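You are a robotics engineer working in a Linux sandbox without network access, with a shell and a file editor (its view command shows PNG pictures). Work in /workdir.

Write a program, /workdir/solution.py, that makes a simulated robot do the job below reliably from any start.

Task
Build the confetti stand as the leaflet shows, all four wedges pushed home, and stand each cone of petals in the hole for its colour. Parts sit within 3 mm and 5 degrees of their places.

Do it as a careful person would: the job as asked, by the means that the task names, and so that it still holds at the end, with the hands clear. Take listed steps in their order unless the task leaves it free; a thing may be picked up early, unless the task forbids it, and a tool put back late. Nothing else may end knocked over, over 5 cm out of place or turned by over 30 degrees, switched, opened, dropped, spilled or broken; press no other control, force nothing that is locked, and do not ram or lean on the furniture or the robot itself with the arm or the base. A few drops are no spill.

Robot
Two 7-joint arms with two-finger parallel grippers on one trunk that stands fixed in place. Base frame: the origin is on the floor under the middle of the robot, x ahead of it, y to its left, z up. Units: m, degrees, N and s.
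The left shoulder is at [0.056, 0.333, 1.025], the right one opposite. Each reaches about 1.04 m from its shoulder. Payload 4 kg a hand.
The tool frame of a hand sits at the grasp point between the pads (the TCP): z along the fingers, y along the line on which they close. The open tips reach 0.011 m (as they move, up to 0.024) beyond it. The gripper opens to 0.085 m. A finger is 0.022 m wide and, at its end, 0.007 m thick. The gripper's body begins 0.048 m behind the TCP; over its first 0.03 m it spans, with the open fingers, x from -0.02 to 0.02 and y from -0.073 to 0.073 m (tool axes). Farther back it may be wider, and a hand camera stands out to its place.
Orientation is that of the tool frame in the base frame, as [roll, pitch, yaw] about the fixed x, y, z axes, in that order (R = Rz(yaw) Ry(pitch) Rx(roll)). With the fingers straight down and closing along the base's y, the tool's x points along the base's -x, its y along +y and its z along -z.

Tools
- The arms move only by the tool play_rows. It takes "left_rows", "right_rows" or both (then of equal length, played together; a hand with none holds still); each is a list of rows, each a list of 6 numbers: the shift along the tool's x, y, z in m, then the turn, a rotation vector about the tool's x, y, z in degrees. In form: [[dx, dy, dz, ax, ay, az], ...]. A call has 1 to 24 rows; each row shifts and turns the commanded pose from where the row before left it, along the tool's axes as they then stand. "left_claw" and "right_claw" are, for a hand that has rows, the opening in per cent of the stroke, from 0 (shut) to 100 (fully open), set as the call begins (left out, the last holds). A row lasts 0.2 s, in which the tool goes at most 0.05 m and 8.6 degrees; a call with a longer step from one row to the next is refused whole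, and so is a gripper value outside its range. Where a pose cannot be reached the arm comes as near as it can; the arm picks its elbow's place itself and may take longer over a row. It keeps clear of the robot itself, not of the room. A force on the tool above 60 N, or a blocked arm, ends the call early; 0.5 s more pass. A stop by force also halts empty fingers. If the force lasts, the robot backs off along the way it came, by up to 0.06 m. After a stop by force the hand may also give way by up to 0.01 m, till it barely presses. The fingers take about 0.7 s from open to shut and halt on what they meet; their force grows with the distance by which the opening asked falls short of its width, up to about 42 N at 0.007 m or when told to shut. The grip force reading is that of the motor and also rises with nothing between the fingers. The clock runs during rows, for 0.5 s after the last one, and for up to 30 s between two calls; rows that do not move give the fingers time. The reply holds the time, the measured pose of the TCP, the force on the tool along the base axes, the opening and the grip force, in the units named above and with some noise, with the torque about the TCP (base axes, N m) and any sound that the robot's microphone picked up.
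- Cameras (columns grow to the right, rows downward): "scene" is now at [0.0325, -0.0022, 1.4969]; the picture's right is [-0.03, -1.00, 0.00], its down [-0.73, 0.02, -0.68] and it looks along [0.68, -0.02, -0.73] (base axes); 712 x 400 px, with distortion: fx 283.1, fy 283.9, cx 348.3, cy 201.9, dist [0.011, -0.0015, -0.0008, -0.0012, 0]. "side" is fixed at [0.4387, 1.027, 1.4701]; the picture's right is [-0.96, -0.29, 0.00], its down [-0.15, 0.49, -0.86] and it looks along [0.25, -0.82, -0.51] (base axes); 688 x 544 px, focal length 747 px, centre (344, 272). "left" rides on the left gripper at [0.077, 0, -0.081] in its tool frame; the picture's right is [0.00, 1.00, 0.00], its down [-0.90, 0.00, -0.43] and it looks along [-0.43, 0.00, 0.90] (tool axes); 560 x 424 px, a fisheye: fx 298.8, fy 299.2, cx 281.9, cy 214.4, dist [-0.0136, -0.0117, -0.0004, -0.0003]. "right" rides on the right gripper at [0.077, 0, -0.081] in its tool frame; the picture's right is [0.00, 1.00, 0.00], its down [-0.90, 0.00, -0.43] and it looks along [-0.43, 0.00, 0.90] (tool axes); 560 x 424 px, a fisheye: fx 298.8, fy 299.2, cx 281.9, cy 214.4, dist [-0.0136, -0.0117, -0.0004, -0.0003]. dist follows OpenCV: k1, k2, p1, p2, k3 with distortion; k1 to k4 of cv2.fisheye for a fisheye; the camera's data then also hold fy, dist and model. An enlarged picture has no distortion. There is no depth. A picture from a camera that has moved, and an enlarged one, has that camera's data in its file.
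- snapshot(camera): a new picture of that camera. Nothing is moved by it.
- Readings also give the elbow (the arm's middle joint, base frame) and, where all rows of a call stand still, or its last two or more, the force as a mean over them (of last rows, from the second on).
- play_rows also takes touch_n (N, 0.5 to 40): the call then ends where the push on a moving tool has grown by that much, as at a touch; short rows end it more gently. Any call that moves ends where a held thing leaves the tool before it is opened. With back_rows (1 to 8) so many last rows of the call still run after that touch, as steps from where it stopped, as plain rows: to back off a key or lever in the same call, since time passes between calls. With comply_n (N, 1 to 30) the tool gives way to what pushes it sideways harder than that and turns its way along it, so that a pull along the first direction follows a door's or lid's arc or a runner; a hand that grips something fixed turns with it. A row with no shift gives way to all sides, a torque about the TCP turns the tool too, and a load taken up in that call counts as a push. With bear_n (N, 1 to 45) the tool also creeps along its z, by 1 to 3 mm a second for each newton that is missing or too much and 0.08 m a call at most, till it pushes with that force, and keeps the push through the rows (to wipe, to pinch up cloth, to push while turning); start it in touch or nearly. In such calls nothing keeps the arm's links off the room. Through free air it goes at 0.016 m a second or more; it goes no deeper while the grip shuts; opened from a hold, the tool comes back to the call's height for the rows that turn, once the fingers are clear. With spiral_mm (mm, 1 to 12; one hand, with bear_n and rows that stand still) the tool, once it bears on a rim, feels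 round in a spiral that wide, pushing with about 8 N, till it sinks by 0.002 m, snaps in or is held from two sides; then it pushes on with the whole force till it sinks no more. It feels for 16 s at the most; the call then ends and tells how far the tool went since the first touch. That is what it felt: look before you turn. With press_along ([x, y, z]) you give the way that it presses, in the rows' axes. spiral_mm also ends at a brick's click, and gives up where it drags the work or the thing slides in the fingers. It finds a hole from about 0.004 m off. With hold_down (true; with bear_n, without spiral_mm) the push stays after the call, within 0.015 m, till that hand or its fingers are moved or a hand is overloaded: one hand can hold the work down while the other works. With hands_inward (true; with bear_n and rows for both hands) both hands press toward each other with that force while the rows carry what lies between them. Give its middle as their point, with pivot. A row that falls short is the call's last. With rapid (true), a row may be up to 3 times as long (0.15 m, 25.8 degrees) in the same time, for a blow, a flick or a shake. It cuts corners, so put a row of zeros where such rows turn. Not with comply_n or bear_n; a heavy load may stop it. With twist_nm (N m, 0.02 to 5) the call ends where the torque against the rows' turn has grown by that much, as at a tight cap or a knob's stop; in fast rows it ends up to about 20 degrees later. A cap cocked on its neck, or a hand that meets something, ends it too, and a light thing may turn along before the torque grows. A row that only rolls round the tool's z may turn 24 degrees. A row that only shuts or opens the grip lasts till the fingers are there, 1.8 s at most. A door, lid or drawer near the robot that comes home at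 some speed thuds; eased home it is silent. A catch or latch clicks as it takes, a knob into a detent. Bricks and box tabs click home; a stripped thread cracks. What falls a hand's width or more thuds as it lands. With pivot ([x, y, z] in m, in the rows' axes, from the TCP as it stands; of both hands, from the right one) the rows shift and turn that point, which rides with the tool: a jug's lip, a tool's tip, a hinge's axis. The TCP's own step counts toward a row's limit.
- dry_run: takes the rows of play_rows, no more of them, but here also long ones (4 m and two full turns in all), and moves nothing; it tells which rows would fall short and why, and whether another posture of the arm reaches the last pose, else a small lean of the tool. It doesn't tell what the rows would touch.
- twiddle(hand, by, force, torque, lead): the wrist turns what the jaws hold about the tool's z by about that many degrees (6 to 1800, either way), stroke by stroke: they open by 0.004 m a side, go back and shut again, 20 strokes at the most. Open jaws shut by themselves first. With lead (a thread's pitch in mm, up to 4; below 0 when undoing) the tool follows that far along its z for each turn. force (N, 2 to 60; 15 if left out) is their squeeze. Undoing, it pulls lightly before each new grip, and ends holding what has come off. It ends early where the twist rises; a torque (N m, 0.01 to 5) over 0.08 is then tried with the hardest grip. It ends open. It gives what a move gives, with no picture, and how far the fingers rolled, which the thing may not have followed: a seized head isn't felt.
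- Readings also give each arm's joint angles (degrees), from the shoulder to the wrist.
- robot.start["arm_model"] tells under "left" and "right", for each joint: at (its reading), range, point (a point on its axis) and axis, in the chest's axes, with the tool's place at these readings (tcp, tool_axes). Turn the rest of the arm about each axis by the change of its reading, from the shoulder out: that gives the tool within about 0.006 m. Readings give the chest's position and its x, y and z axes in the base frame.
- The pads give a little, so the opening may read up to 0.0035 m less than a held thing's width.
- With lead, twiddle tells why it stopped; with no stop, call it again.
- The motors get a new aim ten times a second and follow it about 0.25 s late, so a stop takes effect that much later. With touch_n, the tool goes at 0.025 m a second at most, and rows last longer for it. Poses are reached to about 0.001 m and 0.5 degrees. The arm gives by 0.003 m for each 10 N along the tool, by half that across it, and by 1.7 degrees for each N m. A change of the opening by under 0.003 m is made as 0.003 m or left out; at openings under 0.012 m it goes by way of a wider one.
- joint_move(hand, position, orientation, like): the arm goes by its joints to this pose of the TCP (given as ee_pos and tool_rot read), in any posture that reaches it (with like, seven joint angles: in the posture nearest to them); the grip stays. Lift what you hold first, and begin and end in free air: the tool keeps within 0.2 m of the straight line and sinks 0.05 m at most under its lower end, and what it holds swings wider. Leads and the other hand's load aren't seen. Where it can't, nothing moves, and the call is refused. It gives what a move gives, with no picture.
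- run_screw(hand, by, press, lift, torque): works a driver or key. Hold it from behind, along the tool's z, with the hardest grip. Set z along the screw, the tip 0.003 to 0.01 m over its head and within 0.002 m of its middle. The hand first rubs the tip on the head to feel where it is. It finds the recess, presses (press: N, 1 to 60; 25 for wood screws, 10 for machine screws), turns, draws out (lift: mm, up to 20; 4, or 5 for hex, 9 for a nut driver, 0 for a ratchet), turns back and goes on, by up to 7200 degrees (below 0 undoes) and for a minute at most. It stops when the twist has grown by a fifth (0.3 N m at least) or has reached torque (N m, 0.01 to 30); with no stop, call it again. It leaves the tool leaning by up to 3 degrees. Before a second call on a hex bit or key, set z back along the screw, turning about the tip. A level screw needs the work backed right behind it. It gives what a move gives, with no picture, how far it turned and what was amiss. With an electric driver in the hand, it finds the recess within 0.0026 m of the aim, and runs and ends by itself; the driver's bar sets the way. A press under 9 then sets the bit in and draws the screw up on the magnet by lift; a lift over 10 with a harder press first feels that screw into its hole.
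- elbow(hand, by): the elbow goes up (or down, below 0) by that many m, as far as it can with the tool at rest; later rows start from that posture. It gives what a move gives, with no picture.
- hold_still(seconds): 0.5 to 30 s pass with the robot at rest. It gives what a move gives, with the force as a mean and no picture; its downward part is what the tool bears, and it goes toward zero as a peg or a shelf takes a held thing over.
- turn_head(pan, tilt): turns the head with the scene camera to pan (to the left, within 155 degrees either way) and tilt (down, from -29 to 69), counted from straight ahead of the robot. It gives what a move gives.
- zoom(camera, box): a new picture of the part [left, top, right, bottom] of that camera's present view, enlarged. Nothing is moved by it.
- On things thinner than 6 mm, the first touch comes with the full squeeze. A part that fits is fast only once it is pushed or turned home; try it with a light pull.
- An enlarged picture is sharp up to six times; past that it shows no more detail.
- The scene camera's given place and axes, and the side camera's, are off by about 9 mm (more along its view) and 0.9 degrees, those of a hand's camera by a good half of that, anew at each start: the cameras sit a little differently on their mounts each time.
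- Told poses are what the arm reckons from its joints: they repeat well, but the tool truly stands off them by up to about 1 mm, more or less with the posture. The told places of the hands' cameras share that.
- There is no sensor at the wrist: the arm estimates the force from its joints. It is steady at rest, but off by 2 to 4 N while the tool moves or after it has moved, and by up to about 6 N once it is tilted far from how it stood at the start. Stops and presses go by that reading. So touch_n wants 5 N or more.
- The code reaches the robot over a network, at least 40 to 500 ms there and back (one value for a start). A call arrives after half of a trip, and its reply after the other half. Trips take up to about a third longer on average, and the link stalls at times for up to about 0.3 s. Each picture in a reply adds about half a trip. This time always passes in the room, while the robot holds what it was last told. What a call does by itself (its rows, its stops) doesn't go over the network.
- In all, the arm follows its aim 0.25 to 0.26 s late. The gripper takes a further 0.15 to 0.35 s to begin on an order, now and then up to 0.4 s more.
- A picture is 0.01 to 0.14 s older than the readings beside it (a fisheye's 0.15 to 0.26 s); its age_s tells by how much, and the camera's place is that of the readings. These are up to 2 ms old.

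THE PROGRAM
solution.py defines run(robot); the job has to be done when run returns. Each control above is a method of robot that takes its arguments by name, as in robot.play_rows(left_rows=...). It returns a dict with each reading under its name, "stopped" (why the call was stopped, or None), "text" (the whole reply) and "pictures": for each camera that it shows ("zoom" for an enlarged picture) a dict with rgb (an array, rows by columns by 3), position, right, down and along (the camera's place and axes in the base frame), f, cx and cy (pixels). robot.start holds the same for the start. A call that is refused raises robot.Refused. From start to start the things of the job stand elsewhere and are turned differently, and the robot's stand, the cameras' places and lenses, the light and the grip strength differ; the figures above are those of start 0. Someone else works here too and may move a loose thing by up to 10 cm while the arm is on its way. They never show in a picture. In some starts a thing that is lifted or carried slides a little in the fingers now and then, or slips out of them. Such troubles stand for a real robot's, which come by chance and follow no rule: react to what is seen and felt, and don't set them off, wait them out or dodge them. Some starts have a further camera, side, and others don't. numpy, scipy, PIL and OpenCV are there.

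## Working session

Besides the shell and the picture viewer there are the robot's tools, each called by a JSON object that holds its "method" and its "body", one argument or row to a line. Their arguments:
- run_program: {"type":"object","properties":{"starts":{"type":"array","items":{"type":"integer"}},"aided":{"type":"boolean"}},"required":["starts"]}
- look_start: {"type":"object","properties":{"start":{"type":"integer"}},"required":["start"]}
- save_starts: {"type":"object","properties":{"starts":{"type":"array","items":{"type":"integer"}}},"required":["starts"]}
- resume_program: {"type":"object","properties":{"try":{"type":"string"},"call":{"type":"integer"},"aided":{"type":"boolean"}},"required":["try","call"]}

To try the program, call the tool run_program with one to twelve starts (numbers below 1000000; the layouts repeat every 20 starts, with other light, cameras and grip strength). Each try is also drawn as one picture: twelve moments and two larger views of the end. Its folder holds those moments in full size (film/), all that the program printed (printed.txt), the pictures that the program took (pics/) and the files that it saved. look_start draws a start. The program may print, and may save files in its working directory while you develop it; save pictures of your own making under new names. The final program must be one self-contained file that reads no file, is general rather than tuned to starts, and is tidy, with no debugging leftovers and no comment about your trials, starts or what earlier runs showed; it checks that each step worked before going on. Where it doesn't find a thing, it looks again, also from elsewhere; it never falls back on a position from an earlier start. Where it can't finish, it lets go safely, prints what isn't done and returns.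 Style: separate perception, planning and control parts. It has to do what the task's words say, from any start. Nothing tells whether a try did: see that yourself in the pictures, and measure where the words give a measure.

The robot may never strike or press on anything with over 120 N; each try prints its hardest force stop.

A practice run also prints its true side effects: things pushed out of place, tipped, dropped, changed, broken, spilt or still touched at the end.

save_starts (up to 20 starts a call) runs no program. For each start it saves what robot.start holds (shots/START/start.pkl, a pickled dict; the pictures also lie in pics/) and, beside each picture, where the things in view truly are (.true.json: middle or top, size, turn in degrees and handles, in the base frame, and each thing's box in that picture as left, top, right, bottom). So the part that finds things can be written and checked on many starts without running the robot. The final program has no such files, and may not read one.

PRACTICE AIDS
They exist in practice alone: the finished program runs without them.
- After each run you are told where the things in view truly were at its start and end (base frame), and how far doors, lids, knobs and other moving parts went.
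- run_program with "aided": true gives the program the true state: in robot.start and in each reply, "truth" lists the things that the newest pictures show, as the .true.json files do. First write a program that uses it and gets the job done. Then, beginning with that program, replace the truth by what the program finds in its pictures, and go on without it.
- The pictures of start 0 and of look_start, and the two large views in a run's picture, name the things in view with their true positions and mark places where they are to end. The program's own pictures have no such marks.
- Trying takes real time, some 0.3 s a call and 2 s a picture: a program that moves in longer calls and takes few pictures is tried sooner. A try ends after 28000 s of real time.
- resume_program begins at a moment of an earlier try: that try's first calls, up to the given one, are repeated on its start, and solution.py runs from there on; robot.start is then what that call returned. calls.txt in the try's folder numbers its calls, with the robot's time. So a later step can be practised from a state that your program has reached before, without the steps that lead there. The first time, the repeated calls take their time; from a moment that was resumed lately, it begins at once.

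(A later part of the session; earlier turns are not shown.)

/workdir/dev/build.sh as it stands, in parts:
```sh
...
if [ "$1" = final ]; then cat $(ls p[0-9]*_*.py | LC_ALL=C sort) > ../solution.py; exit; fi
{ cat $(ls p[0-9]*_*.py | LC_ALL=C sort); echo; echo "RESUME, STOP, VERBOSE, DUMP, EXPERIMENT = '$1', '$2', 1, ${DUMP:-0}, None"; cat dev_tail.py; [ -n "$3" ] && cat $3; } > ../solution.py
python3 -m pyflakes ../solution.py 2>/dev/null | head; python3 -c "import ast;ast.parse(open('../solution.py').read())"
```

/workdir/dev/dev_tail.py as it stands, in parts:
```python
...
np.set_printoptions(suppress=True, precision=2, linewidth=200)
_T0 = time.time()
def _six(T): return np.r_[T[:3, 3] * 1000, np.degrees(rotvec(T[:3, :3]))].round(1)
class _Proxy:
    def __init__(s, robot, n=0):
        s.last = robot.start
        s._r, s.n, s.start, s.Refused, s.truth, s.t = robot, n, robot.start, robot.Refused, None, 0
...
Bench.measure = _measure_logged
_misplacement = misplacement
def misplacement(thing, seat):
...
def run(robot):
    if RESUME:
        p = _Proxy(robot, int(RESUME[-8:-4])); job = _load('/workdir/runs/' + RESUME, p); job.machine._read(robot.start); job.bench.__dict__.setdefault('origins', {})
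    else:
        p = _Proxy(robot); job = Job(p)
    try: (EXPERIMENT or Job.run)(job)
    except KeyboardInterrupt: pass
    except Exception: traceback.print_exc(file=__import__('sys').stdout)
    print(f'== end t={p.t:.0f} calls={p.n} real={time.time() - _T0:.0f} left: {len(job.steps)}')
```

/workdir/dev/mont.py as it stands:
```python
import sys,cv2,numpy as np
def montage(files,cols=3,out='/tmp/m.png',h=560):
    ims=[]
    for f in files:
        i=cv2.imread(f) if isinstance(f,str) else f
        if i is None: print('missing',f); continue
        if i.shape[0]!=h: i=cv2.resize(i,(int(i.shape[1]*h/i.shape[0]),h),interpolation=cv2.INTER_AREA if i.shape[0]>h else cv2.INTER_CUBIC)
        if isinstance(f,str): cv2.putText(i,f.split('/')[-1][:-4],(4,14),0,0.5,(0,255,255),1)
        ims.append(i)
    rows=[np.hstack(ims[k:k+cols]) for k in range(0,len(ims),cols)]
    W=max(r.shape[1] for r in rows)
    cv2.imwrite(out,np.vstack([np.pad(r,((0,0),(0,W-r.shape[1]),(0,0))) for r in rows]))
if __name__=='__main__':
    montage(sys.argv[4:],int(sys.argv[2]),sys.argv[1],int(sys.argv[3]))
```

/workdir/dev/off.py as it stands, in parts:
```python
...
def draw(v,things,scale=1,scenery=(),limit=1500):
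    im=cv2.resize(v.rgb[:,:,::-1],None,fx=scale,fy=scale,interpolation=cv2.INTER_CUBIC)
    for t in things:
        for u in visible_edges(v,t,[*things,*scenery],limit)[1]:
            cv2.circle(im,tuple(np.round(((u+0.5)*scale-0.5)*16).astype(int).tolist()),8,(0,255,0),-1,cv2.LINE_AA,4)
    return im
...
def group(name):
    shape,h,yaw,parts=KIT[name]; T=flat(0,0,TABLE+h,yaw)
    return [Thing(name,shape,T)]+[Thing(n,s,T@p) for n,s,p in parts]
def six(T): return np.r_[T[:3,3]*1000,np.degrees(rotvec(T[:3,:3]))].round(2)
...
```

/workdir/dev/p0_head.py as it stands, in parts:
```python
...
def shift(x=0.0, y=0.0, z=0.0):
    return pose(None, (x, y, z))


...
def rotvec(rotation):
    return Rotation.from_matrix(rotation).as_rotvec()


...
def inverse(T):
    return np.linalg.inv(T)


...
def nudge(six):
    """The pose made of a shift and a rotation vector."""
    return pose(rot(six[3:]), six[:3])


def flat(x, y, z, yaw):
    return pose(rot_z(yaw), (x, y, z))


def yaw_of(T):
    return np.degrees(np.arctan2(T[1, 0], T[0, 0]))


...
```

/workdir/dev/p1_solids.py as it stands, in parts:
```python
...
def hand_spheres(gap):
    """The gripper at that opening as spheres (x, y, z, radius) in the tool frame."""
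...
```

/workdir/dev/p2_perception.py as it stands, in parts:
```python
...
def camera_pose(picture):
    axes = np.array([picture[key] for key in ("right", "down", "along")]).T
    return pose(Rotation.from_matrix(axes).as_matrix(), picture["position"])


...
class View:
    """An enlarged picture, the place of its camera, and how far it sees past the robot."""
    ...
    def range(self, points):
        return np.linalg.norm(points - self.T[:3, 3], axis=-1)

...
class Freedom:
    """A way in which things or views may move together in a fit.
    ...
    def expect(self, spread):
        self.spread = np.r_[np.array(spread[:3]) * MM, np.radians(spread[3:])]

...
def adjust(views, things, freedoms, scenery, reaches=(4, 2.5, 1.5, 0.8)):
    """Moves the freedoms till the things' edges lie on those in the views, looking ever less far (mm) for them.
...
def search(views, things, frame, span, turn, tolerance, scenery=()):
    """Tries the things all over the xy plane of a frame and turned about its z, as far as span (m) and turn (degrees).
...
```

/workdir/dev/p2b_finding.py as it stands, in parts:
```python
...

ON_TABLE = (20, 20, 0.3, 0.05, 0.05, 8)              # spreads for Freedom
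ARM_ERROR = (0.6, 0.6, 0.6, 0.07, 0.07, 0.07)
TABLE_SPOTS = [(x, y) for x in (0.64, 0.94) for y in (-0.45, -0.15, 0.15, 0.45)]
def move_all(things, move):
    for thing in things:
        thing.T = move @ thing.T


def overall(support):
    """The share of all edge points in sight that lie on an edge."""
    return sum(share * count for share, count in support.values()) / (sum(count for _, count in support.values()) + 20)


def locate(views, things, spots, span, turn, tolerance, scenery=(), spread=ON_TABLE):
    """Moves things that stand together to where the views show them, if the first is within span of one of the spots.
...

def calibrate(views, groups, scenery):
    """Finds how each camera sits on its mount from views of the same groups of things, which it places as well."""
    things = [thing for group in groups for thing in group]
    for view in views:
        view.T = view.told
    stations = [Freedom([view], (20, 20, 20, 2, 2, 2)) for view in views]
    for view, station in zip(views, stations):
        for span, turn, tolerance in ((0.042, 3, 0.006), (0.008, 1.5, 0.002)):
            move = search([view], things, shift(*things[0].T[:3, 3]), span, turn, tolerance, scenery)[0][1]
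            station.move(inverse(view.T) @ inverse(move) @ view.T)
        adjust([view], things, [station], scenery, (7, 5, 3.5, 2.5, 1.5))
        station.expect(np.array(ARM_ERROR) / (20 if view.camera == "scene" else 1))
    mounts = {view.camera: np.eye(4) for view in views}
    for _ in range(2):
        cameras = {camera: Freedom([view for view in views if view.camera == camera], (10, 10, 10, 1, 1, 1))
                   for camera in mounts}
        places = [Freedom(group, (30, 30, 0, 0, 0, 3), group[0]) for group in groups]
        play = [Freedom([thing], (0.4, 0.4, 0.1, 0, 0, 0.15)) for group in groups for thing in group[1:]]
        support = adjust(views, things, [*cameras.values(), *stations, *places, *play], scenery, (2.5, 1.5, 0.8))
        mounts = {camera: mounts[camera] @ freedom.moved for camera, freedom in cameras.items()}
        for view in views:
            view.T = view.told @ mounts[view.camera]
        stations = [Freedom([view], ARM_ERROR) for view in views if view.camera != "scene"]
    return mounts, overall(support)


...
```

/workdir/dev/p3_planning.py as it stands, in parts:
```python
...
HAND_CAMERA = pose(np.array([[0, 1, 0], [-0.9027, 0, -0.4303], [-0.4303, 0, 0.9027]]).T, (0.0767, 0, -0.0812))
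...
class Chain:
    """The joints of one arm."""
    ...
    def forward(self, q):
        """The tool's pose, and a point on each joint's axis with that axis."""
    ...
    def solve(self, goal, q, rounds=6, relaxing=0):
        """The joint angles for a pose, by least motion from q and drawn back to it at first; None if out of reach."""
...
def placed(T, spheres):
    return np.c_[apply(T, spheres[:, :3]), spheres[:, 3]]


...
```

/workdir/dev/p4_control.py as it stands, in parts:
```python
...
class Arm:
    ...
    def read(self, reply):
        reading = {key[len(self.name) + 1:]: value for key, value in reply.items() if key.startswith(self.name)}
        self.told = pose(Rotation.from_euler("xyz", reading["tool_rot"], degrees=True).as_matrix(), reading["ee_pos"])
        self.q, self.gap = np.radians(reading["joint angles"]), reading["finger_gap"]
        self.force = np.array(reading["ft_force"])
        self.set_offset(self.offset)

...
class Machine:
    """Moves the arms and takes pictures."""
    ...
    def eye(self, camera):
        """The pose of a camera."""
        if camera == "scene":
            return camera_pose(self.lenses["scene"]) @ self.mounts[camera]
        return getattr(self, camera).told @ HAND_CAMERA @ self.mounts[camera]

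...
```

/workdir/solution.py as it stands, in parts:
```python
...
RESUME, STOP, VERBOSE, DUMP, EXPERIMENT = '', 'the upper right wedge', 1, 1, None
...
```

{"method": "run_program", "body": {
  "starts": [0,5],
  "aided": true
}}

```text
start 0: the program ran to its end; ended at 344 s after 219 calls; force stops 0; side effects: none; picture: runs/016_start0/film.png
truly, at the start (base frame, m): stand base middle [0.778, -0.018, 0.751], turned -90.0 degrees; stand side middle [0.74, -0.25, 0.845], turned -94.0 degrees; stand side middle [0.735, -0.309, 0.845], turned -94.0 degrees; front rail middle [0.702, -0.416, 0.761], turned -9.0 degrees; sign board middle [0.694, -0.466, 0.772], turned -9.0 degrees; cone shelf middle [0.532, -0.019, 0.758], turned -94.0 degrees; locking wedge middle [0.536, -0.241, 0.747], turned 102.0 degrees; locking wedge middle [0.52, -0.298, 0.747], turned -76.0 degrees; cone shelf middle [0.618, -0.025, 0.758], turned -94.0 degrees; locking wedge middle [0.58, -0.251, 0.747], turned 92.0 degrees; locking wedge middle [0.564, -0.299, 0.747], turned -114.0 degrees; confetti cone middle [0.63, 0.387, 0.802], turned -77.0 degrees; confetti cone middle [0.717, 0.334, 0.802], turned -27.0 degrees; confetti cone middle [0.56, 0.37, 0.802], turned 23.0 degrees; confetti cone middle [0.663, 0.247, 0.802], turned 73.0 degrees; confetti cone middle [0.787, 0.35, 0.802], turned 123.0 degrees
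truly, at the end (base frame, m): stand base middle [0.778, -0.018, 0.751], turned -90.0 degrees; stand side middle [0.776, 0.116, 0.847], turned -90.0 degrees; stand side middle [0.777, -0.154, 0.847], turned -90.0 degrees; front rail middle [0.699, -0.02, 0.787], turned 90.0 degrees; sign board middle [0.694, -0.466, 0.772], turned -9.0 degrees; cone shelf middle [0.807, -0.019, 0.892], turned -90.0 degrees; locking wedge middle [0.536, -0.241, 0.747], turned 102.0 degrees; locking wedge middle [0.52, -0.298, 0.747], turned -76.0 degrees; cone shelf middle [0.743, -0.019, 0.852], turned -90.0 degrees; locking wedge middle [0.58, -0.251, 0.747], turned 92.0 degrees; locking wedge middle [0.564, -0.299, 0.747], turned -114.0 degrees; confetti cone middle [0.63, 0.387, 0.802], turned -77.0 degrees; confetti cone middle [0.717, 0.334, 0.802], turned -27.0 degrees; confetti cone middle [0.56, 0.37, 0.802], turned 23.0 degrees; confetti cone middle [0.663, 0.247, 0.802], turned 73.0 degrees; confetti cone middle [0.787, 0.35, 0.802], turned 123.0 degrees
0.05 0.08] gap=69.6/0.1 q=[ 13  50 -14  46   1  81  68]  
  #195 t=316 play_ r n=6  p=[ 660.2  -79.8 1018.3] F=[ 1.  -0.2  0.3] M=[0.21 0.09 0.11] gap=69.6/0.0 q=[ 14  49 -14  38   1  90  68]  
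  #196 t=319 play_ r n=13  p=[ 539.3 -461.  1069. ] F=[-0.4 -0.4  0.7] M=[0.18 0.02 0.01] gap=69.6/0.1 q=[-12  15   9  86  -8  65  23]  
  #197 t=325 play_ l n=13  p=[661.3  90.3 973.2] F=[-0.9 -2.2 -2.4] M=[-0.14  0.08  0.91] gap=8.8/41.4 q=[-120  -50 -134  123   -8  -53 -107]  
  #198 t=328 play_ l n=12  p=[720.1   3.9 896.1] F=[-0.9 -1.4 -1.5] M=[-0.01  0.03  0.83] gap=8.8/41.9 q=[-113  -76 -136   96  -53  -48 -105]  
  #199 t=331 play_ r n=13  p=[ 676.1 -304.7  925.6] F=[4.2 3.  1.7] M=[-0.23  0.27  0.37] gap=69.6/0.1 q=[-36  59 -20  78 -59  69  89]  
  MEASURE #205 ['s', 's', 'l', 'l', 'r', 'r'] shelf:0.72/1585[ 0.2  0.2 -0.8  0.   0.1  0.1] base:0.82/406 side:0.91/538 side:0.90/388 rail:0.96/362 shelf:0.68/1025[ 0.4  0.3 -0.2  0.  -0.   0.1] offl[ 0.9 -0.8  1.5] offr[ 0.   0.1 -0.2]
  misplacement shelf [ 0.96  0.64 11.13] [-1.  -0.6 10.8 -0.1  0.   0. ]
  #206 t=335 play_ l n=6  p=[721.1   4.6 886.1] F=[-0.4 -3.3 -1.9] M=[0.02 0.09 1.07] gap=8.8/42.0 q=[-113  -77 -137   95  -54  -49 -105]  
  MEASURE #212 ['s', 's', 'l', 'l', 'r', 'r'] shelf:0.75/1601[ 0.3 -0.1 -0.6 -0.1  0.1 -0.1] base:0.65/475 side:0.86/512[ 0.3 -0.  -0.3 -0.   0.   0. ] side:0.90/317 rail:0.96/364 shelf:0.76/1290[ 0.5  0.1 -0.4 -0.  -0.1 -0. ] offl[ 0.6 -1.1  1. ] offr[0.2 0.2 0.1]
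  misplacement shelf [0.12 0.08 0.8 ] [ 0.1 -0.   0.3 -0.2 -0.   0. ]
  #213 t=337 play_ l n=2  p=[721.2   4.4 884.5] F=[-0.4 -3.5 -1.6] M=[0.   0.14 1.14] gap=8.8/41.0 q=[-113  -77 -137   95  -54  -49 -105]  
  #214 t=341 play_ l n=14 {'touch_n': 10} p=[721.6   5.1 852.4] F=[ 0.5 -2.1 -0.9] M=[-0.12  0.25  1.05] gap=8.8/42.4 q=[-114  -81 -137   93  -56  -50 -106]  
  #215 t=342 play_ l n=1 {'left_claw': 25.9} p=[721.6   5.2 852.5] F=[ 0.5 -1.8 -0.6] M=[-0.18  0.23  1.03] gap=22.4/0.0 q=[-114  -81 -137   93  -56  -50 -106]  
  #216 t=344 play_ l n=6  p=[671.1   5.3 852.5] F=[-1.9 -1.  -0.8] M=[-0.09  0.04  0.92] gap=22.4/0.1 q=[-109  -80 -139  100  -58  -53 -108]  
  MEASURE #219 ['s', 'l', 'r'] base:0.86/439 side:0.85/583 side:0.90/569 rail:0.98/977 shelf:0.74/971[-0.3 -0.7  0.4  0.  -0.   0. ] shelf:0.75/851 offl[ 0.9 -0.8  1. ] offr[ 0.2 -0.2 -0.1]
  misplacement shelf [0.16 0.21 0.21] [ 0.1  0.2 -0.1 -0.   0.1  0. ]
== the upper right wedge at call 219 t=344 real=422
== end t=344 calls=219 real=422 left: 15

start 5: the program ran to its end; ended at 97 s after 40 calls; force stops 0; side effects: none; picture: runs/016_start5/film.png
truly, at the start (base frame, m): stand base middle [0.806, -0.002, 0.751], turned -90.0 degrees; stand side middle [0.74, -0.24, 0.845], turned -93.0 degrees; stand side middle [0.737, -0.3, 0.845], turned -93.0 degrees; front rail middle [0.726, -0.417, 0.761], turned 7.0 degrees; sign board middle [0.731, -0.466, 0.772], turned 7.0 degrees; cone shelf middle [0.519, -0.022, 0.758], turned -90.0 degrees; locking wedge middle [0.556, -0.237, 0.747], turned 111.0 degrees; locking wedge middle [0.535, -0.336, 0.747], turned -110.0 degrees; cone shelf middle [0.605, -0.022, 0.758], turned -90.0 degrees; locking wedge middle [0.611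, -0.247, 0.747], turned 85.0 degrees; locking wedge middle [0.588, -0.332, 0.747], turned -73.0 degrees; confetti cone middle [0.648, 0.405, 0.802], turned -89.0 degrees; confetti cone middle [0.721, 0.335, 0.802], turned -39.0 degrees; confetti cone middle [0.576, 0.404, 0.802], turned 11.0 degrees; confetti cone middle [0.651, 0.261, 0.802], turned 61.0 degrees; confetti cone middle [0.793, 0.336, 0.802], turned 111.0 degrees
truly, at the end (base frame, m): stand base middle [0.806, -0.002, 0.751], turned -90.0 degrees; stand side middle [0.74, -0.24, 0.845], turned -93.0 degrees; stand side middle [0.737, -0.3, 0.845], turned -93.0 degrees; front rail middle [0.726, -0.417, 0.761], turned 7.0 degrees; sign board middle [0.731, -0.466, 0.772], turned 7.0 degrees; cone shelf middle [0.519, -0.022, 0.758], turned -90.0 degrees; locking wedge middle [0.556, -0.237, 0.747], turned 111.0 degrees; locking wedge middle [0.535, -0.336, 0.747], turned -110.0 degrees; cone shelf middle [0.605, -0.022, 0.758], turned -90.0 degrees; locking wedge middle [0.611, -0.247, 0.747], turned 85.0 degrees; locking wedge middle [0.588, -0.332, 0.747], turned -73.0 degrees; confetti cone middle [0.648, 0.405, 0.802], turned -89.0 degrees; confetti cone middle [0.721, 0.335, 0.802], turned -39.0 degrees; confetti cone middle [0.576, 0.404, 0.802], turned 11.0 degrees; confetti cone middle [0.651, 0.261, 0.802], turned 61.0 degrees; confetti cone middle [0.793, 0.336, 0.802], turned 111.0 degrees
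6] M=[-0.05 -0.17  0.  ] gap=85.3/0.0 q=[ 19  19  52  87 -24  69  36]  
  #20 t=68 joint r n=0  p=[ 539.9 -460.4 1070.4] F=[ 1.  -1.  -0.9] M=[ 0.13 -0.08 -0.02] gap=85.3/0.2 q=[-16  15   2  86  -6  65  21]  
  #21 t=72 play_ l n=14  p=[553.6 145.1 960.7] F=[ 1.8 -1.7  0.8] M=[ 0.34  0.18 -0.14] gap=85.3/0.1 q=[-22  30 -30 104 -40  39  98]  
  #23 t=75 play_ l n=11  p=[ 556.5   16.7 1015.5] F=[ 1.5 -0.4 -0.4] M=[ 0.06  0.04 -0.05] gap=85.3/0.0 q=[ 46  29  23  77 -14  61   8]  
  #25 t=78 play_ l n=11  p=[482.8 -51.4 986.7] F=[ 1.4  0.  -0.4] M=[-0.07  0.    0.03] gap=85.3/0.1 q=[ 89  39  55  86  -4  53 -59]  
  #27 t=82 play_ l n=14  p=[ 538.3  460.3 1069.7] F=[ 1.2 -1.4  0.8] M=[ 0.02 -0.01  0.13] gap=85.3/0.1 q=[ 18  19  51  88 -24  68  36]  
  #28 t=86 joint l n=0  p=[ 539.9  459.8 1070.7] F=[ 0.9 -0.1 -0.7] M=[ 0.07 -0.05 -0.07] gap=85.3/0.0 q=[-16  16   3  86  -6  65  21]  
finding the kit: the leaflet is not where it was
  MEASURE #33 ['s'] carrier:0.95/86[ 3.1 -0.  -0.  -0.   0.  -0.1] shelf:0.57/390[ 1.5  0.3 -0.1 -0.   0.1 -0.2] shelf:0.61/382[-0.  -0.2 -0.4 -0.1  0.  -0.1] offl[0. 0. 0.] offr[0. 0. 0.]
  MEASURE #34 ['s'] base:0.43/377[ 0.6  0.3 -0.   0.  -0.   0.2] offl[0. 0. 0.] offr[0. 0. 0.]
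  MEASURE #36 ['s'] rack:0.65/320[ 0.2 -2.  -0.  -0.  -0.  -0.8] side:0.68/294[ 0.4 -2.1 -0.1 -1.   0.1 -1. ] side:0.67/295[-0.5 -1.9 -0.1 -1.   0.1 -0.8] offl[0. 0. 0.] offr[0. 0. 0.]
  MEASURE #37 ['s'] holder:0.74/295 rail:0.92/262[-0.   0.4  0.  -0.3 -0.  -0.2] sign:0.88/269 offl[0. 0. 0.] offr[0. 0. 0.]
  MEASURE #38 ['s'] tray:0.45/267 cone:0.67/132[ 1.7  1.5  0.3 -0.2  0.  -0.3] cone:0.70/132[-1.1 -0.4 -0.3 -0.   0.  -0.3] cone:0.80/132[-0.6  0.8 -0.  -0.3  0.  -0.3] cone:0.29/132[-0.6 -0.3 -0.2 -0.1 -0.  -0.3] cone:0.46/132[ 0.1 -0.5 -0.1 -0.  -0.  -0.3] cone:0.64/132[-2.8 -0.3 -0.4 -0.   0.  -0.3] cone:0.40/132[-0.5 -0.3 -0.1 -0.  -0.  -0.3] offl[0. 0. 0.] offr[0. 0. 0.]
  MEASURE #39 ['s'] leaflet:0.29/387[-2.8  3.  -0.  -0.  -0.  -0.5] offl[0. 0. 0.] offr[0. 0. 0.]
finding the kit: the leaflet is not where it was
Traceback (most recent call last):
  File "solution.py", line 1683, in run
    try: (EXPERIMENT or Job.run)(job)
         ~~~~~~~~~~~~~~~~~~~~~~~^^^^^
  File "solution.py", line 1312, in run
    self.step()
    ~~~~~~~~~^^
  File "solution.py", line 1676, in _step_logged
    _step(self)
    ~~~~~^^^^^^
  File "solution.py", line 1329, in step
    raise Mishap("gave up")
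<run_path>.Mishap: gave up
== end t=86 calls=40 real=115 left: 21
```

```bash
cd /workdir && sed -E 's/ F=\[[^]]*\] M=\[[^]]*\]//; s/play_ //' runs/016_start0/printed.txt | cut -c1-210 | sed -n '60,135p'
```

```text
  MEASURE #88 ['s', 'r', 'l'] side:0.81/534[ 1.   0.2 -0.   0.1 -0.   0.1] base:0.73/384 offl[-0.4 -0.3  0.8] offr[ 0.3 -0.8  0.2]
  misplacement side [0.68 0.59 0.34] [ 0.6  0.  -0.3 -0.1  0.  -0.2]
  #89 t=153 r n=2  p=[ 782.5 -152.9  891.1] gap=8.8/41.6 q=[ 36  48  26  92  -5  -3 -21]  
  #90 t=156 r n=9 {'touch_n': 10} p=[ 782.3 -153.   876. ] gap=8.8/41.6 q=[ 36  49  27  92  -5  -5 -21]  
  #91 t=158 r n=1 {'right_claw': 37.6} p=[ 782.1 -153.   875.8] gap=31.6/0.0 q=[ 36  49  27  92  -5  -5 -21]  
  #92 t=160 r n=7  p=[ 747.6 -153.3  918.8] gap=31.6/0.0 q=[ 40  42  29  98  -5  -3 -20]  
  MEASURE #95 ['s', 'r', 'l'] base:0.91/658 side:0.89/828[-1.3 -0.3  0.2  0.1  0.  -0. ] offl[ 0.3 -0.1  0.4] offr[-0.2 -0.4  0.1]
  misplacement side [1.34 0.63 0.2 ] [-1.3 -0.3  0.2  0.1  0.  -0. ]
== the front rail at call 95 t=160 real=204
  #96 t=164 l n=15  p=[ 539.2  461.6 1068.3] gap=85.2/0.1 q=[-18  16   0  86  -6  64  20]  
  #97 t=168 r n=19 {'right_claw': 28.2} p=[ 692.4 -414.6  841.1] gap=23.6/0.0 q=[-4 42  5 92 -6 22  3]  
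  MEASURE #99 ['s', 'r'] holder:0.80/518 rail:0.99/605 sign:0.98/521 offl[ 0.  -0.3  0.7] offr[-0.1 -0.4 -0.6]
  #100 t=170 r n=3  p=[ 693.4 -415.2  819.9] gap=23.6/0.0 q=[-5 44  4 93 -6 19  4]  
  #101 t=173 r n=10 {'touch_n': 10} p=[ 692.9 -415.5  787.2] gap=23.6/0.1 q=[-5 47  4 94 -7 14  4]  
  #102 t=174 r n=1 {'right_claw': 0.0} p=[ 692.9 -415.5  787.3] gap=4.8/39.3 q=[-5 47  4 94 -7 14  4]  
  #103 t=176 r n=6  p=[ 692.8 -416.3  817.8] gap=4.8/39.4 q=[-5 44  4 93 -6 18  4]  
  #104 t=180 r n=16  p=[ 618.3 -225.3  980. ] gap=4.8/39.5 q=[-11  30 -20  86  -7  51  45]  
  #105 t=184 r n=15  p=[697.1 -28.6 855. ] gap=4.8/39.0 q=[  5  62 -29  49   2  63  72]  
  #106 t=187 l n=11  p=[639.4 221.9 919.9] gap=85.2/0.1 q=[-23  41 -24  91 -36  43  64]  
  MEASURE #112 ['s', 's', 'r', 'r', 'l', 'l'] rail:0.99/1051[ 0.2 -0.5  1.1 -0.1 -0.3 -0. ] base:0.75/899[0.1 0.5 0.  0.  0.  0.1] side:0.88/568[-0.3  0.7 -0.6  0.2  0.   0.2] side:0.83/267 offl[-0.5  0.1  1. ]
  misplacement rail [ 1.49  0.29 12.37] [-1.1 -0.2 11.9  0.2 -0.5 -0. ]
  #113 t=190 r n=7  p=[698.4 -28.4 843.2] gap=4.8/39.2 q=[  5  64 -28  48   2  64  72]  
  MEASURE #119 ['s', 's', 'r', 'r', 'l', 'l'] rail:0.99/1045 base:0.81/908 side:0.86/532 side:0.84/268 offl[-0.3  0.1  0.7] offr[ 0.3 -0.1  0. ]
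  misplacement rail [0.54 0.11 1.24] [-0.3 -0.1  0.3 -0.4  0.1 -0.1]
  #120 t=193 r n=2  p=[698.6 -28.6 840.8] gap=4.8/39.0 q=[  5  64 -28  48   2  64  72]  
  #121 t=196 r n=13 {'touch_n': 10} p=[699.  -29.  813.1] gap=4.8/39.5 q=[  5  66 -28  50   2  60  73]  
  #122 t=197 r n=1 {'right_claw': 28.2} p=[698.8 -29.2 811.9] gap=24.0/0.0 q=[  5  66 -28  50   2  60  73]  
  #123 t=199 r n=7  p=[698.9 -28.9 867.9] gap=24.0/0.0 q=[  5  62 -29  47   2  66  72]  
  MEASURE #126 ['s', 'r', 'l'] base:0.87/742 side:0.83/752[ 0.3 -0.3  0.1  0.  -0.   0.1] side:0.84/377 rail:0.99/1101[ 0.6 -0.8 -0.   0.  -0.4 -0.1] offl[-0.5  0.2  0.3] offr[ 0.5 -0.1  0.1]
  misplacement rail [0.78 0.8  0.09] [ 0.6 -0.8 -0.   0.  -0.4 -0.1]
== the upper shelf at call 126 t=199 real=250
  #127 t=202 l n=9  p=[ 541.3  460.7 1069.9] gap=85.2/0.0 q=[-17  16   2  86  -6  65  21]  
  #128 t=205 r n=9 {'right_claw': 81.2} p=[ 527.1 -100.7  820.1] gap=68.8/0.1 q=[  8  43 -21  93   8  42  58]  
  MEASURE #130 ['s', 'r'] carrier:0.88/133[ 1.4  0.2 -0.   0.  -0.  -0.5] shelf:0.76/775 shelf:0.76/779[ 0.5  0.3 -0.3 -0.1  0.  -0.1] offl[-0.9  0.3  0. ] offr[0.4 0.3 0.2]
  #131 t=206 r n=3  p=[527.9 -99.  799.7] gap=68.8/0.1 q=[  8  45 -20  94   8  39  58]  
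  #132 t=209 r n=9 {'touch_n': 10} p=[526.9 -99.5 770. ] gap=68.8/0.1 q=[  9  48 -20  96   9  35  58]  
  #133 t=211 r n=1 {'right_claw': 0.0} p=[526.9 -99.5 770.1] gap=56.0/41.4 q=[  9  47 -20  96   9  35  58]  
  #134 t=212 r n=6  p=[526.7 -99.4 800.1] gap=56.0/41.3 q=[  8  44 -20  95   8  39  58]  
  #135 t=215 r n=11  p=[658.6 -80.1 966.2] gap=56.0/42.1 q=[ 10  51 -22  46   8  82  65]  
  MEASURE #137 ['s', 'r'] shelf:0.71/749[-0.2  0.2  0.3  0.1  0.1 -0.1] offl[-0.9  0.3  0. ] offr[ 0.4 -0.1  0.1]
  #138 t=216 r n=1  p=[660.6 -80.2 967. ] gap=56.0/41.9 q=[ 10  51 -22  46   8  81  66]  
  #139 t=222 l n=19 {'left_claw': 25.9} p=[ 530.2  120.2 1218.1] gap=22.4/0.0 q=[-32 -12 -61 122 -58 -16 -32]  
  #140 t=226 l n=18 {'left_claw': 25.9} p=[590.2  24.5 953.7] gap=22.4/0.2 q=[-100  -63 -139  118  -56  -56 -104]  
  MEASURE #143 ['s', 'l', 'r'] shelf:0.78/927[ 0.2  0.1 -0.5 -0.   0.  -0. ] offl[-0.1 -0.   1.4] offr[0.8 0.1 0.1]
  #144 t=228 l n=3  p=[609.9  22.7 954.5] gap=22.4/0.0 q=[-102  -64 -138  116  -54  -55 -105]  
  #145 t=231 l n=9 {'touch_n': 10} p=[639.4  24.7 954.5] gap=22.4/0.1 q=[-106  -64 -138  112  -51  -54 -105]  
  #146 t=232 l n=1 {'left_claw': 0.0} p=[639.4  24.6 954.8] gap=9.2/41.8 q=[-106  -64 -138  112  -51  -54 -105]  
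  #147 t=233 r n=1 {'right_claw': 81.2} p=[660.6 -80.2 967. ] gap=69.6/0.1 q=[ 10  51 -22  46   8  81  66]  
  #148 t=235 r n=6  p=[ 661.5  -80.5 1017.5] gap=69.6/0.2 q=[ 11  50 -22  37   8  90  66]  
  #149 t=238 r n=13  p=[ 539.7 -461.4 1068.2] gap=69.6/0.1 q=[-20  16  -2  86  -5  64  20]  
  #150 t=244 l n=13  p=[ 669.7  135.  1000.6] gap=8.8/41.8 q=[-128  -40 -133  124   12  -48 -106]  
  #151 t=248 l n=13  p=[786.2   6.5 935.1] gap=8.8/41.8 q=[-110  -86 -110   86  -47  -25 -125]  
  #152 t=251 r n=13  p=[ 741.4 -305.5  963.8] gap=69.6/0.1 q=[-35  64 -30  61 -47  69  72]  
  MEASURE #158 ['s', 's', 'l', 'l', 'r', 'r'] shelf:0.71/1594[ 0.1 -0.1 -1.1 -0.4 -0.1 -0.3] base:0.98/185 side:0.90/666[-0.1  0.6  0.   0.3  0.1  0.1] side:0.87/505[-0.1 -0.1  0.4 -0.  -0.2 -0. ] offl[ 2.3 -1.
  misplacement shelf [ 0.31  1.06 10.7 ] [-0.3  1.   9.4 -0.4 -0.4  0. ]
  #159 t=254 l n=6  p=[786.2   5.5 926.8] gap=8.8/42.3 q=[-110  -87 -110   86  -48  -24 -125]  
  MEASURE #165 ['s', 's', 'l', 'l', 'r', 'r'] shelf:0.72/1610 base:0.95/137 side:0.75/667 side:0.91/424 offl[ 0.5 -0.4  1.1] offr[ 0.   1.1 -0. ]
  misplacement shelf [0.57 0.15 1.59] [-0.3 -0.1  1.1 -0.2  0.2  0.1]
  #166 t=257 l n=3  p=[786.2   5.8 924.3] gap=8.8/41.9 q=[-110  -87 -110   86  -48  -24 -125]  
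  #167 t=260 l n=14 {'touch_n': 10} p=[786.4   5.8 892.9] gap=8.8/41.7 q=[-110  -91 -110   84  -52  -25 -124]  
  #168 t=261 l n=1 {'left_claw': 25.9} p=[786.4   5.8 893. ] gap=22.4/0.1 q=[-110  -91 -110   84  -52  -25 -124]  
  #169 t=263 l n=6  p=[735.8   5.1 892.8] gap=22.4/0.1 q=[-104  -90 -112   93  -52  -28 -126]  
  MEASURE #172 ['s', 'l', 'r'] base:0.93/481[ 0.4 -0.2 -0.  -0.   0.   0.1] side:0.87/827[-0.4 -0.7  0.2 -0.3 -0.  -0.1] side:0.88/758 rail:0.95/233 shelf:0.72/850[-0.3  0.1 -0.2  0.   0.2  0.3] offl[ 0.7 -1.3 
  misplacement shelf [1.14 0.22 0.31] [-0.3  0.1 -0.2  0.   0.2  0.3]
== the lower shelf at call 172 t=263 real=336
  #173 t=270 l n=16  p=[ 540.2  461.5 1069.2] gap=22.4/0.2 q=[-152  -42  -86   84  125  -90 -119]  
  #174 t=281 joint l n=0  p=[ 540.   459.7 1069.6] gap=22.4/0.0 q=[-17  15   2  86  -6  64  20]  
  #175 t=286 r n=20 {'right_claw': 81.2} p=[ 613.5 -104.5  819.9] gap=69.6/0.1 q=[ 11  50 -12  76   0  52  68]  
  MEASURE #177 ['s', 'r'] carrier:0.69/339[-0.6 -0.2  0.  -0.   0.  -0. ] shelf:0.74/771 offl[ 0.8 -1.   0.9] offr[ 1.1  0.  -0.6]
  #178 t=287 r n=3  p=[ 612.2 -104.6  800.3] gap=69.6/0.1 q=[ 11  51 -12  76   0  49  68]  
  #179 t=290 r n=9 {'touch_n': 10} p=[ 612.5 -104.1  770.8] gap=69.6/0.1 q=[ 11  54 -12  77   1  46  68]  
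  #180 t=291 r n=1 {'right_claw': 0.0} p=[ 612.6 -104.   771.1] gap=56.0/41.3 q=[ 11  54 -12  77   1  46  68]  
  #181 t=293 r n=6  p=[ 612.6 -104.6  801.1] gap=56.0/40.9 q=[ 10  51 -13  76   0  49  68]  
  #182 t=296 r n=10  p=[659.1 -79.8 968.3] gap=56.0/41.5 q=[ 13  50 -14  46   1  81  68]  
  MEASURE #184 ['s', 'r'] shelf:0.71/750[-0.9  0.   0.7 -0.1  0.3 -0.2] offl[ 0.8 -1.   0.9] offr[ 0.4 -0.3  0.2]
  #185 t=297 r n=1  p=[660.3 -79.7 967.6] gap=56.0/41.9 q=[ 13  50 -14  47   1  80  69]  
```

```bash
cd /workdir && python3 dev/mont.py /tmp/a.png 3 400 runs/016_start5/m003{3,4,6,7,8,9}.jpg; ls runs/016_start5/pics | head -40
```

```text
000_left.json
000_left.png
000_right.json
000_right.png
000_scene.json
000_scene.png
000_side.json
000_side.png
013_scene.json
013_scene.png
014_zoom.json
014_zoom.png
015_zoom.json
015_zoom.png
018_zoom.json
018_zoom.png
021_zoom.json
021_zoom.png
023_zoom.json
023_zoom.png
029_zoom.json
029_zoom.png
031_zoom.json
031_zoom.png
034_zoom.json
034_zoom.png
038_zoom.json
038_zoom.png
039_zoom.json
039_zoom.png
040_zoom.json
040_zoom.png
041_zoom.json
041_zoom.png
043_zoom.json
043_zoom.png
044_zoom.json
044_zoom.png
045_zoom.json
045_zoom.png
```

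View /tmp/a.png

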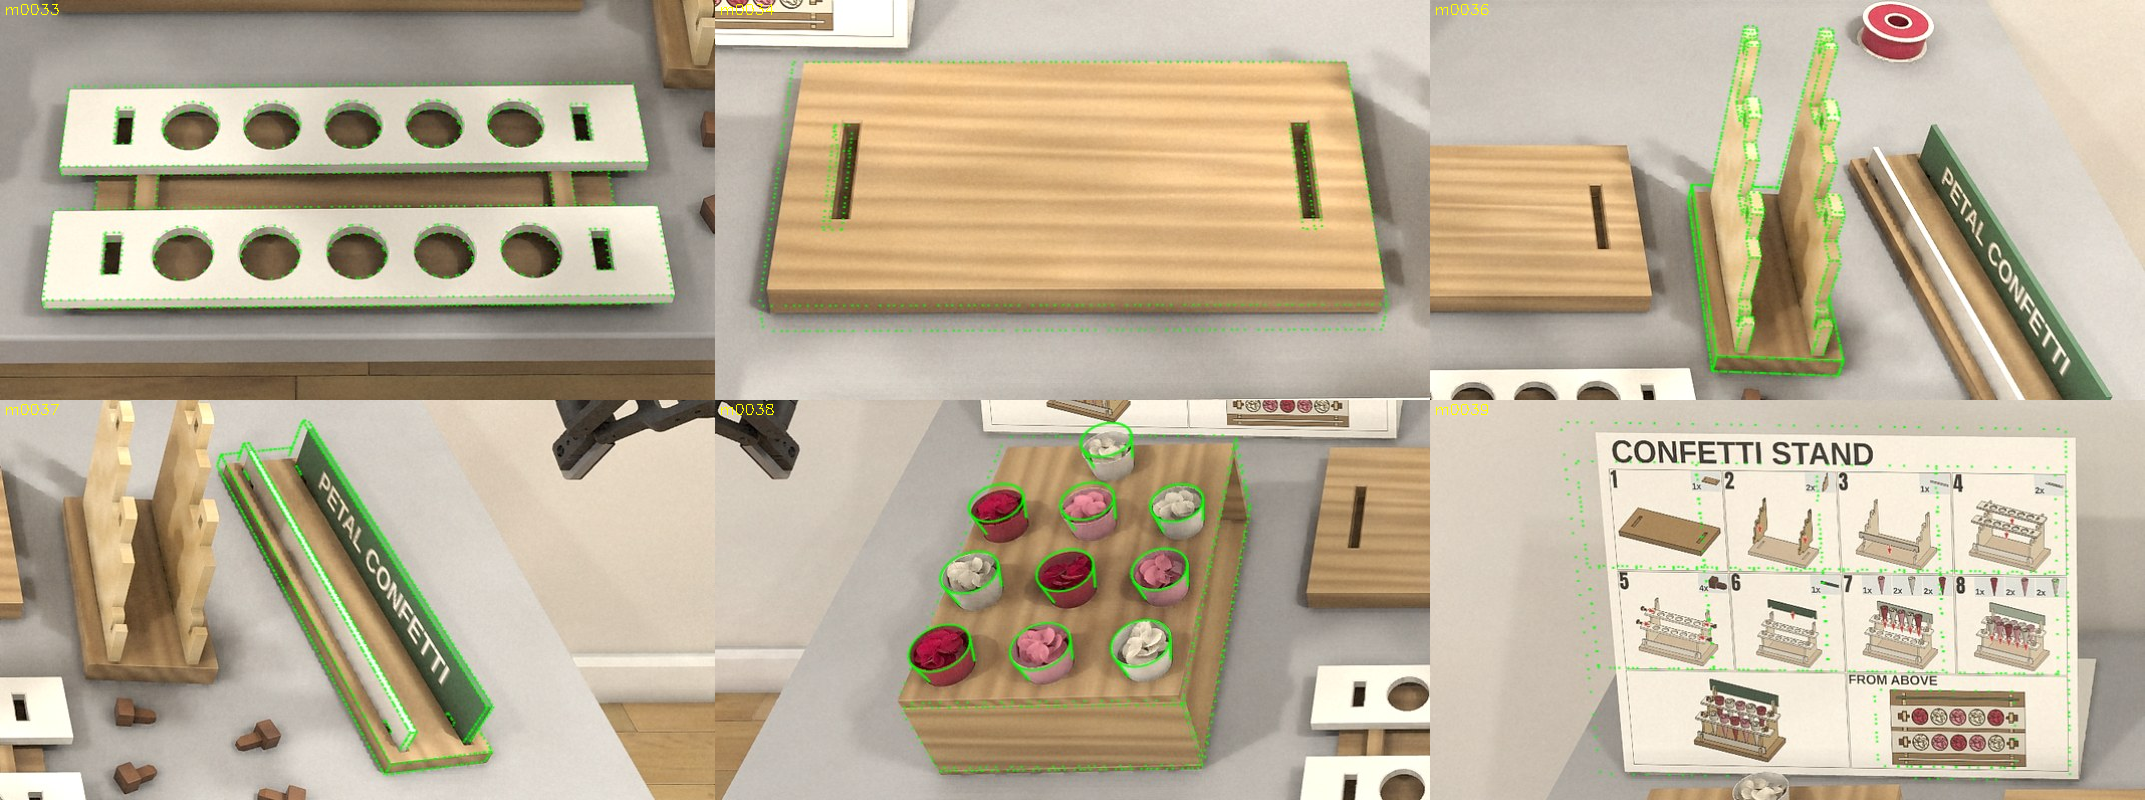

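```bash
cd /workdir/dev && cat ../runs/016_start5/pics/015_zoom.json; echo; cat > t9.py <<'EOF'
from off import *
d='/workdir/runs/016_start5/pics/'
def load(n,cam):
    j=json.load(open(d+f'{n:03d}_zoom.json')); j['rgb']=cv2.imread(d+f'{n:03d}_zoom.png')[:,:,::-1].copy()
    T=camera_pose(j)
    sp=placed(T@inverse(HAND_CAMERA),hand_spheres(0.085)) if cam!='scene' else np.array([[0,0,-5,0.01]])
    return View(cam,j,np.eye(4),sp)
table=load(14,'scene')
views=[load(15,'scene')]+[load(n,'right') for n in (18,21,23)]+[load(n,'left') for n in (29,31,34)]
G={}
for name in ('carrier','base','rack','tray'):
    g=group(name); lv=g[0].T
    s=locate([table],g,TABLE_SPOTS,0.16,45,0.008,spread=(20,20,8,0.8,0.8,5)); T=g[0].T; print(name,s,six(T))
    move_all(g,flat(T[0,3],T[1,3],lv[2,3],yaw_of(T))@inverse(T)); G[name]=g
pickle.dump(({k:[t.T for t in g] for k,g in G.items()},[v.__dict__ for v in views]),open('/tmp/cal5.pkl','wb'))
things=[t for g in G.values() for t in g]
m,share=calibrate(views,[G['carrier'],G['base']],things)
print(share,{k:six(v) for k,v in m.items()},six(G['base'][0].T),six(G['carrier'][0].T))
cv2.imwrite('/tmp/a.png',np.vstack([np.hstack([cv2.resize(draw(v,G['carrier']+G['base'],1,things),(500,380)) for v in vs]) for vs in (views[:4],views[3:])]))
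EOF
python3 t9.py
```

```text
{"position": [0.0362, -0.0002, 1.5029], "right": [-0.0015, -1.0, 0.0], "down": [-0.6827, 0.001, -0.7307], "along": [0.7307, -0.0011, -0.6827], "f": 1173.7, "cx": 326.2, "cy": 46.1, "age_s": 0.028}
carrier 0.6719457 [555.82 -22.39 725.83  -0.04   0.77   0.42]
base 0.76145977 [783.27   1.28 763.37  -0.28   1.7   -0.1 ]
rack 0.7082602 [ 735.59 -271.41  724.57   -0.29   -0.11   -2.85]
tray 0.765228 [676.75 333.07 726.85  -0.26   0.49   1.42]
0.6868677 {'scene': array([-16.44, -50.87,   3.81,  -2.38,   0.97,   0.12]), 'right': array([-5.26, -1.03,  9.77, -0.2 ,  0.41,  0.64]), 'left': array([ 0.54,  1.3 , -2.28,  0.3 ,  0.15,  0.2 ])} [787.87  -2.02 762.    -0.    -0.    -0.38] [561.34 -20.74 740.     0.    -0.     0.13]
```

```bash
cd /workdir/dev && python3 - <<'EOF'
s=open('p2b_finding.py').read()
a=s.index('def calibrate('); b=s.index('    mounts = {view.camera: np.eye(4)')
s=s[:a]+'''def calibrate(views, groups, scenery):
    """Finds how each camera sits on its mount from views of the same groups of things, which it places as well.

    The first group serves as the landmark. Returns the mounts and the share of edges of the group that fits worst.
    """
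    things, landmark = [thing for group in groups for thing in group], groups[0]
    for view in views:
        view.T = view.told
    stations = [Freedom([view], (15, 15, 15, 1.2, 1.2, 1.2)) for view in views]
    for view, station in zip(views, stations):
        for span, turn, tolerance in ((0.042, 3, 0.006), (0.008, 1.5, 0.002)):
            move = search([view], landmark, shift(*landmark[0].T[:3, 3]), span, turn, tolerance, scenery)[0][1]
            station.move(inverse(view.T) @ inverse(move) @ view.T)
        adjust([view], landmark, [station], scenery, (7, 5, 3.5, 2.5, 1.5))
    for group in groups[1:]:
        locate(views, group, [group[0].T[:3, 3]], 0.04, 3, 0.006, scenery=[t for t in scenery if t not in group])
    adjust(views, things, [*stations, *(Freedom(group, (5, 5, 0, 0, 0, 1), group[0]) for group in groups[1:])],
           scenery, (5, 3.5, 2.5, 1.5))
    for view, station in zip(views, stations):
        station.expect(np.array(ARM_ERROR) / (20 if view.camera == "scene" else 1))
'''+s[b:]
s=s.replace("    return mounts, overall(support)\n","    return mounts, min(overall({thing: support[thing] for thing in group}) for group in groups)\n")
open('p2b_finding.py','w').write(s)

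s=open('dev_tail.py').read()
s=s.replace("_T0 = time.time()","""_T0 = time.time()
_log = open('log.txt', 'w'); _say = print
def print(*a, **k):
    k.pop('file', None); k['flush'] = True; _say(*a, file=_log, **k)
    if not str(a[0]).startswith((' ', '==')) or str(a[0]).startswith('== end'): _say(*[str(x)[-600:] for x in a])""")
s=s.replace("except Exception: traceback.print_exc(file=__import__('sys').stdout)","except Exception as e: print(' ' + traceback.format_exc()); print('FAILED', job.steps[0][0], repr(e))")
s=s.replace("_misplacement = misplacement","""_zoom = Machine.zoom
def _zoom_logged(self, *a, **k):
    v = _zoom(self, *a, **k)
    if DUMP and v is not None and self.robot.n < 60: pickle.dump(v.__dict__, open(f'v{self.robot.n:04d}.pkl', 'wb'))
    return v
Machine.zoom = _zoom_logged
_calibrate = calibrate
def calibrate(*a):
    m, s = _calibrate(*a); print('  calibrated', round(s, 2), {k: _six(v) for k, v in m.items()}, [_six(g[0].T) for g in a[1]]); return m, s
_misplacement = misplacement""")
open('dev_tail.py','w').write(s)
EOF
time python3 t9.py
```

```text
carrier 0.6719457 [555.82 -22.39 725.83  -0.04   0.77   0.42]
base 0.76145977 [783.27   1.28 763.37  -0.28   1.7   -0.1 ]
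rack 0.7082602 [ 735.59 -271.41  724.57   -0.29   -0.11   -2.85]
tray 0.765228 [676.75 333.07 726.85  -0.26   0.49   1.42]
0.83289427 {'scene': array([-2.94, -9.15, -6.17,  0.29,  0.15,  0.28]), 'right': array([-4.87, -1.54,  9.63, -0.32,  0.35,  0.63]), 'left': array([ 0.35,  0.85, -2.37,  0.21,  0.2 ,  0.18])} [805.48  -2.22 761.47  -0.     0.05  -0.36] [561.29 -20.81 740.     0.    -0.     0.16]
real	0m22.466s
user	0m23.351s
sys	0m0.240s
```

```bash
cd /workdir/dev && sed -i 's/^ON_TABLE = (20, 20, 0.3, 0.05, 0.05, 8)   /ON_TABLE = (20, 20, 0, 0, 0, 8)           /' p2b_finding.py && grep -n "^ON_TABLE" p2b_finding.py && cat > ik2.py <<'EOF'
from off import *
st=pickle.load(open('../shots/0/start.pkl','rb'))
CH={n:Chain(st,n) for n in('left','right')}
def moves(pat):
    out=[]
    for f in sorted(glob.glob(pat)):
        h=open(f,'rb')
        while True:
            try: k,a,b=pickle.load(h)
            except EOFError: break
            n='left' if 'left_rows' in k else 'right'
            q0,q1=np.radians(a[n+'_joint angles']),np.radians(b[n+'_joint angles'])
            if np.abs(q1-q0).max()<0.25 or b['stopped']: continue
            T=CH[n].forward(q0)[0]; P=[]
            for r in k[n+'_rows']:
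                T=T@nudge(np.r_[r[:3],np.radians(r[3:])]); P.append(T)
            out.append((n,q0,q1,P))
    return out
def free_follow(ch,q,P):
    for T in P:
        for i in range(5):
            A,pts,ax=ch.forward(q); miss=np.r_[T[:3,3]-A[:3,3],0.3*rotvec(T[:3,:3]@A[:3,:3].T)]
            J=np.vstack([np.cross(ax,A[:3,3]-pts).T,0.3*ax.T]); q=np.clip(q+J.T@np.linalg.solve(J@J.T+1e-4*np.eye(6),miss),*ch.limits.T)
    return q
if __name__=='__main__':
  for n,q0,q1,P in moves(sys.argv[1]):
    p=free_follow(CH[n],q0,P); e=np.linalg.norm(CH[n].forward(p)[1][3]-CH[n].forward(q1)[1][3])
    if e>0.015: print(n[0],len(P),np.degrees(q0).round(),np.degrees(q1).round(),'pred',np.degrees(p).round(),'elbow',CH[n].forward(q1)[1][3].round(2),CH[n].forward(p)[1][3].round(2))
    else: print('ok',end=' ')
EOF
python3 ik2.py '../runs/016_start0/moves.pkl'
```

```text
7:ON_TABLE = (20, 20, 0, 0, 0, 8)                      # spreads for Freedom
ok r 10 [-10.  17. -46.  86.  12.  82. 144.] [ 70.  18.  64.  88. -16.  84.  30.] pred [  8.  13. -20.  86.   5.  81.   8.] elbow [ 0.12 -0.2   1.42] [ 0.15 -0.32  1.43]
ok ok ok r 11 [-27.  31. -29. 103. -39.  43. 101.] [ 41.  26.  20.  81. -12.  58.  10.] pred [31. 26.  4. 81. -3. 58.  4.] elbow [ 0.21 -0.21  1.4 ] [ 0.22 -0.24  1.4 ]
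r 11 [ 41.  26.  20.  81. -12.  58.  10.] [ 89.  35.  56.  93.  -3.  48. -57.] pred [ 84.  32.  46.  93.   7.  48. -65.] elbow [ 0.07 -0.09  1.37] [ 0.09 -0.11  1.38]
ok ok l 11 [-22.  31. -31. 103. -38.  37.  94.] [ 47.  30.  23.  76. -13.  60.   7.] pred [37. 30.  7. 75. -4. 60. -0.] elbow [0.21 0.18 1.39] [0.23 0.21 1.39]
ok ok ok ok ok ok ok ok ok ok ok ok ok ok ok ok ok l 19 [-17.  16.   2.  86.  -6.  65.  21.] [-32. -12. -61. 122. -58. -16. -32.] pred [-38. -15. -62. 123. -46. -12. -44.] elbow [-0.02  0.29  1.44] [-0.03  0.27  1.43]
l 18 [-32. -12. -61. 122. -58. -16. -32.] [-100.  -63. -139.  118.  -56.  -56. -104.] pred [ -95.  -67. -131.  117.  -56.  -49. -109.] elbow [ 0.11 -0.04  1.21] [ 0.08 -0.06  1.18]
ok ok l 13 [-128.  -40. -133.  124.   12.  -48. -106.] [-110.  -86. -110.   86.  -47.  -25. -125.] pred [-118.  -74. -131.   87.  -50.  -39. -104.] elbow [ 0.19 -0.07  1.05] [ 0.23 -0.04  1.13]
ok l 16 [-104.  -90. -112.   93.  -52.  -28. -126.] [-152.  -42.  -86.   84.  125.  -90. -119.] pred [-153.  -37.  -94.   84.  131.  -84. -123.] elbow [0.31 0.19 1.33] [0.28 0.2  1.36]
ok ok l 19 [-17.  15.   2.  86.  -6.  64.  20.] [-29. -12. -57. 123. -57. -15. -33.] pred [-37. -15. -61. 123. -47. -12. -44.] elbow [-0.03  0.29  1.43] [-0.04  0.27  1.43]
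l 18 [-29. -12. -57. 123. -57. -15. -33.] [-100.  -63. -139.  118.  -56.  -57. -105.] pred [ -95.  -68. -130.  118.  -54.  -49. -112.] elbow [ 0.11 -0.04  1.21] [ 0.07 -0.06  1.18]
ok ok ok ok 
```

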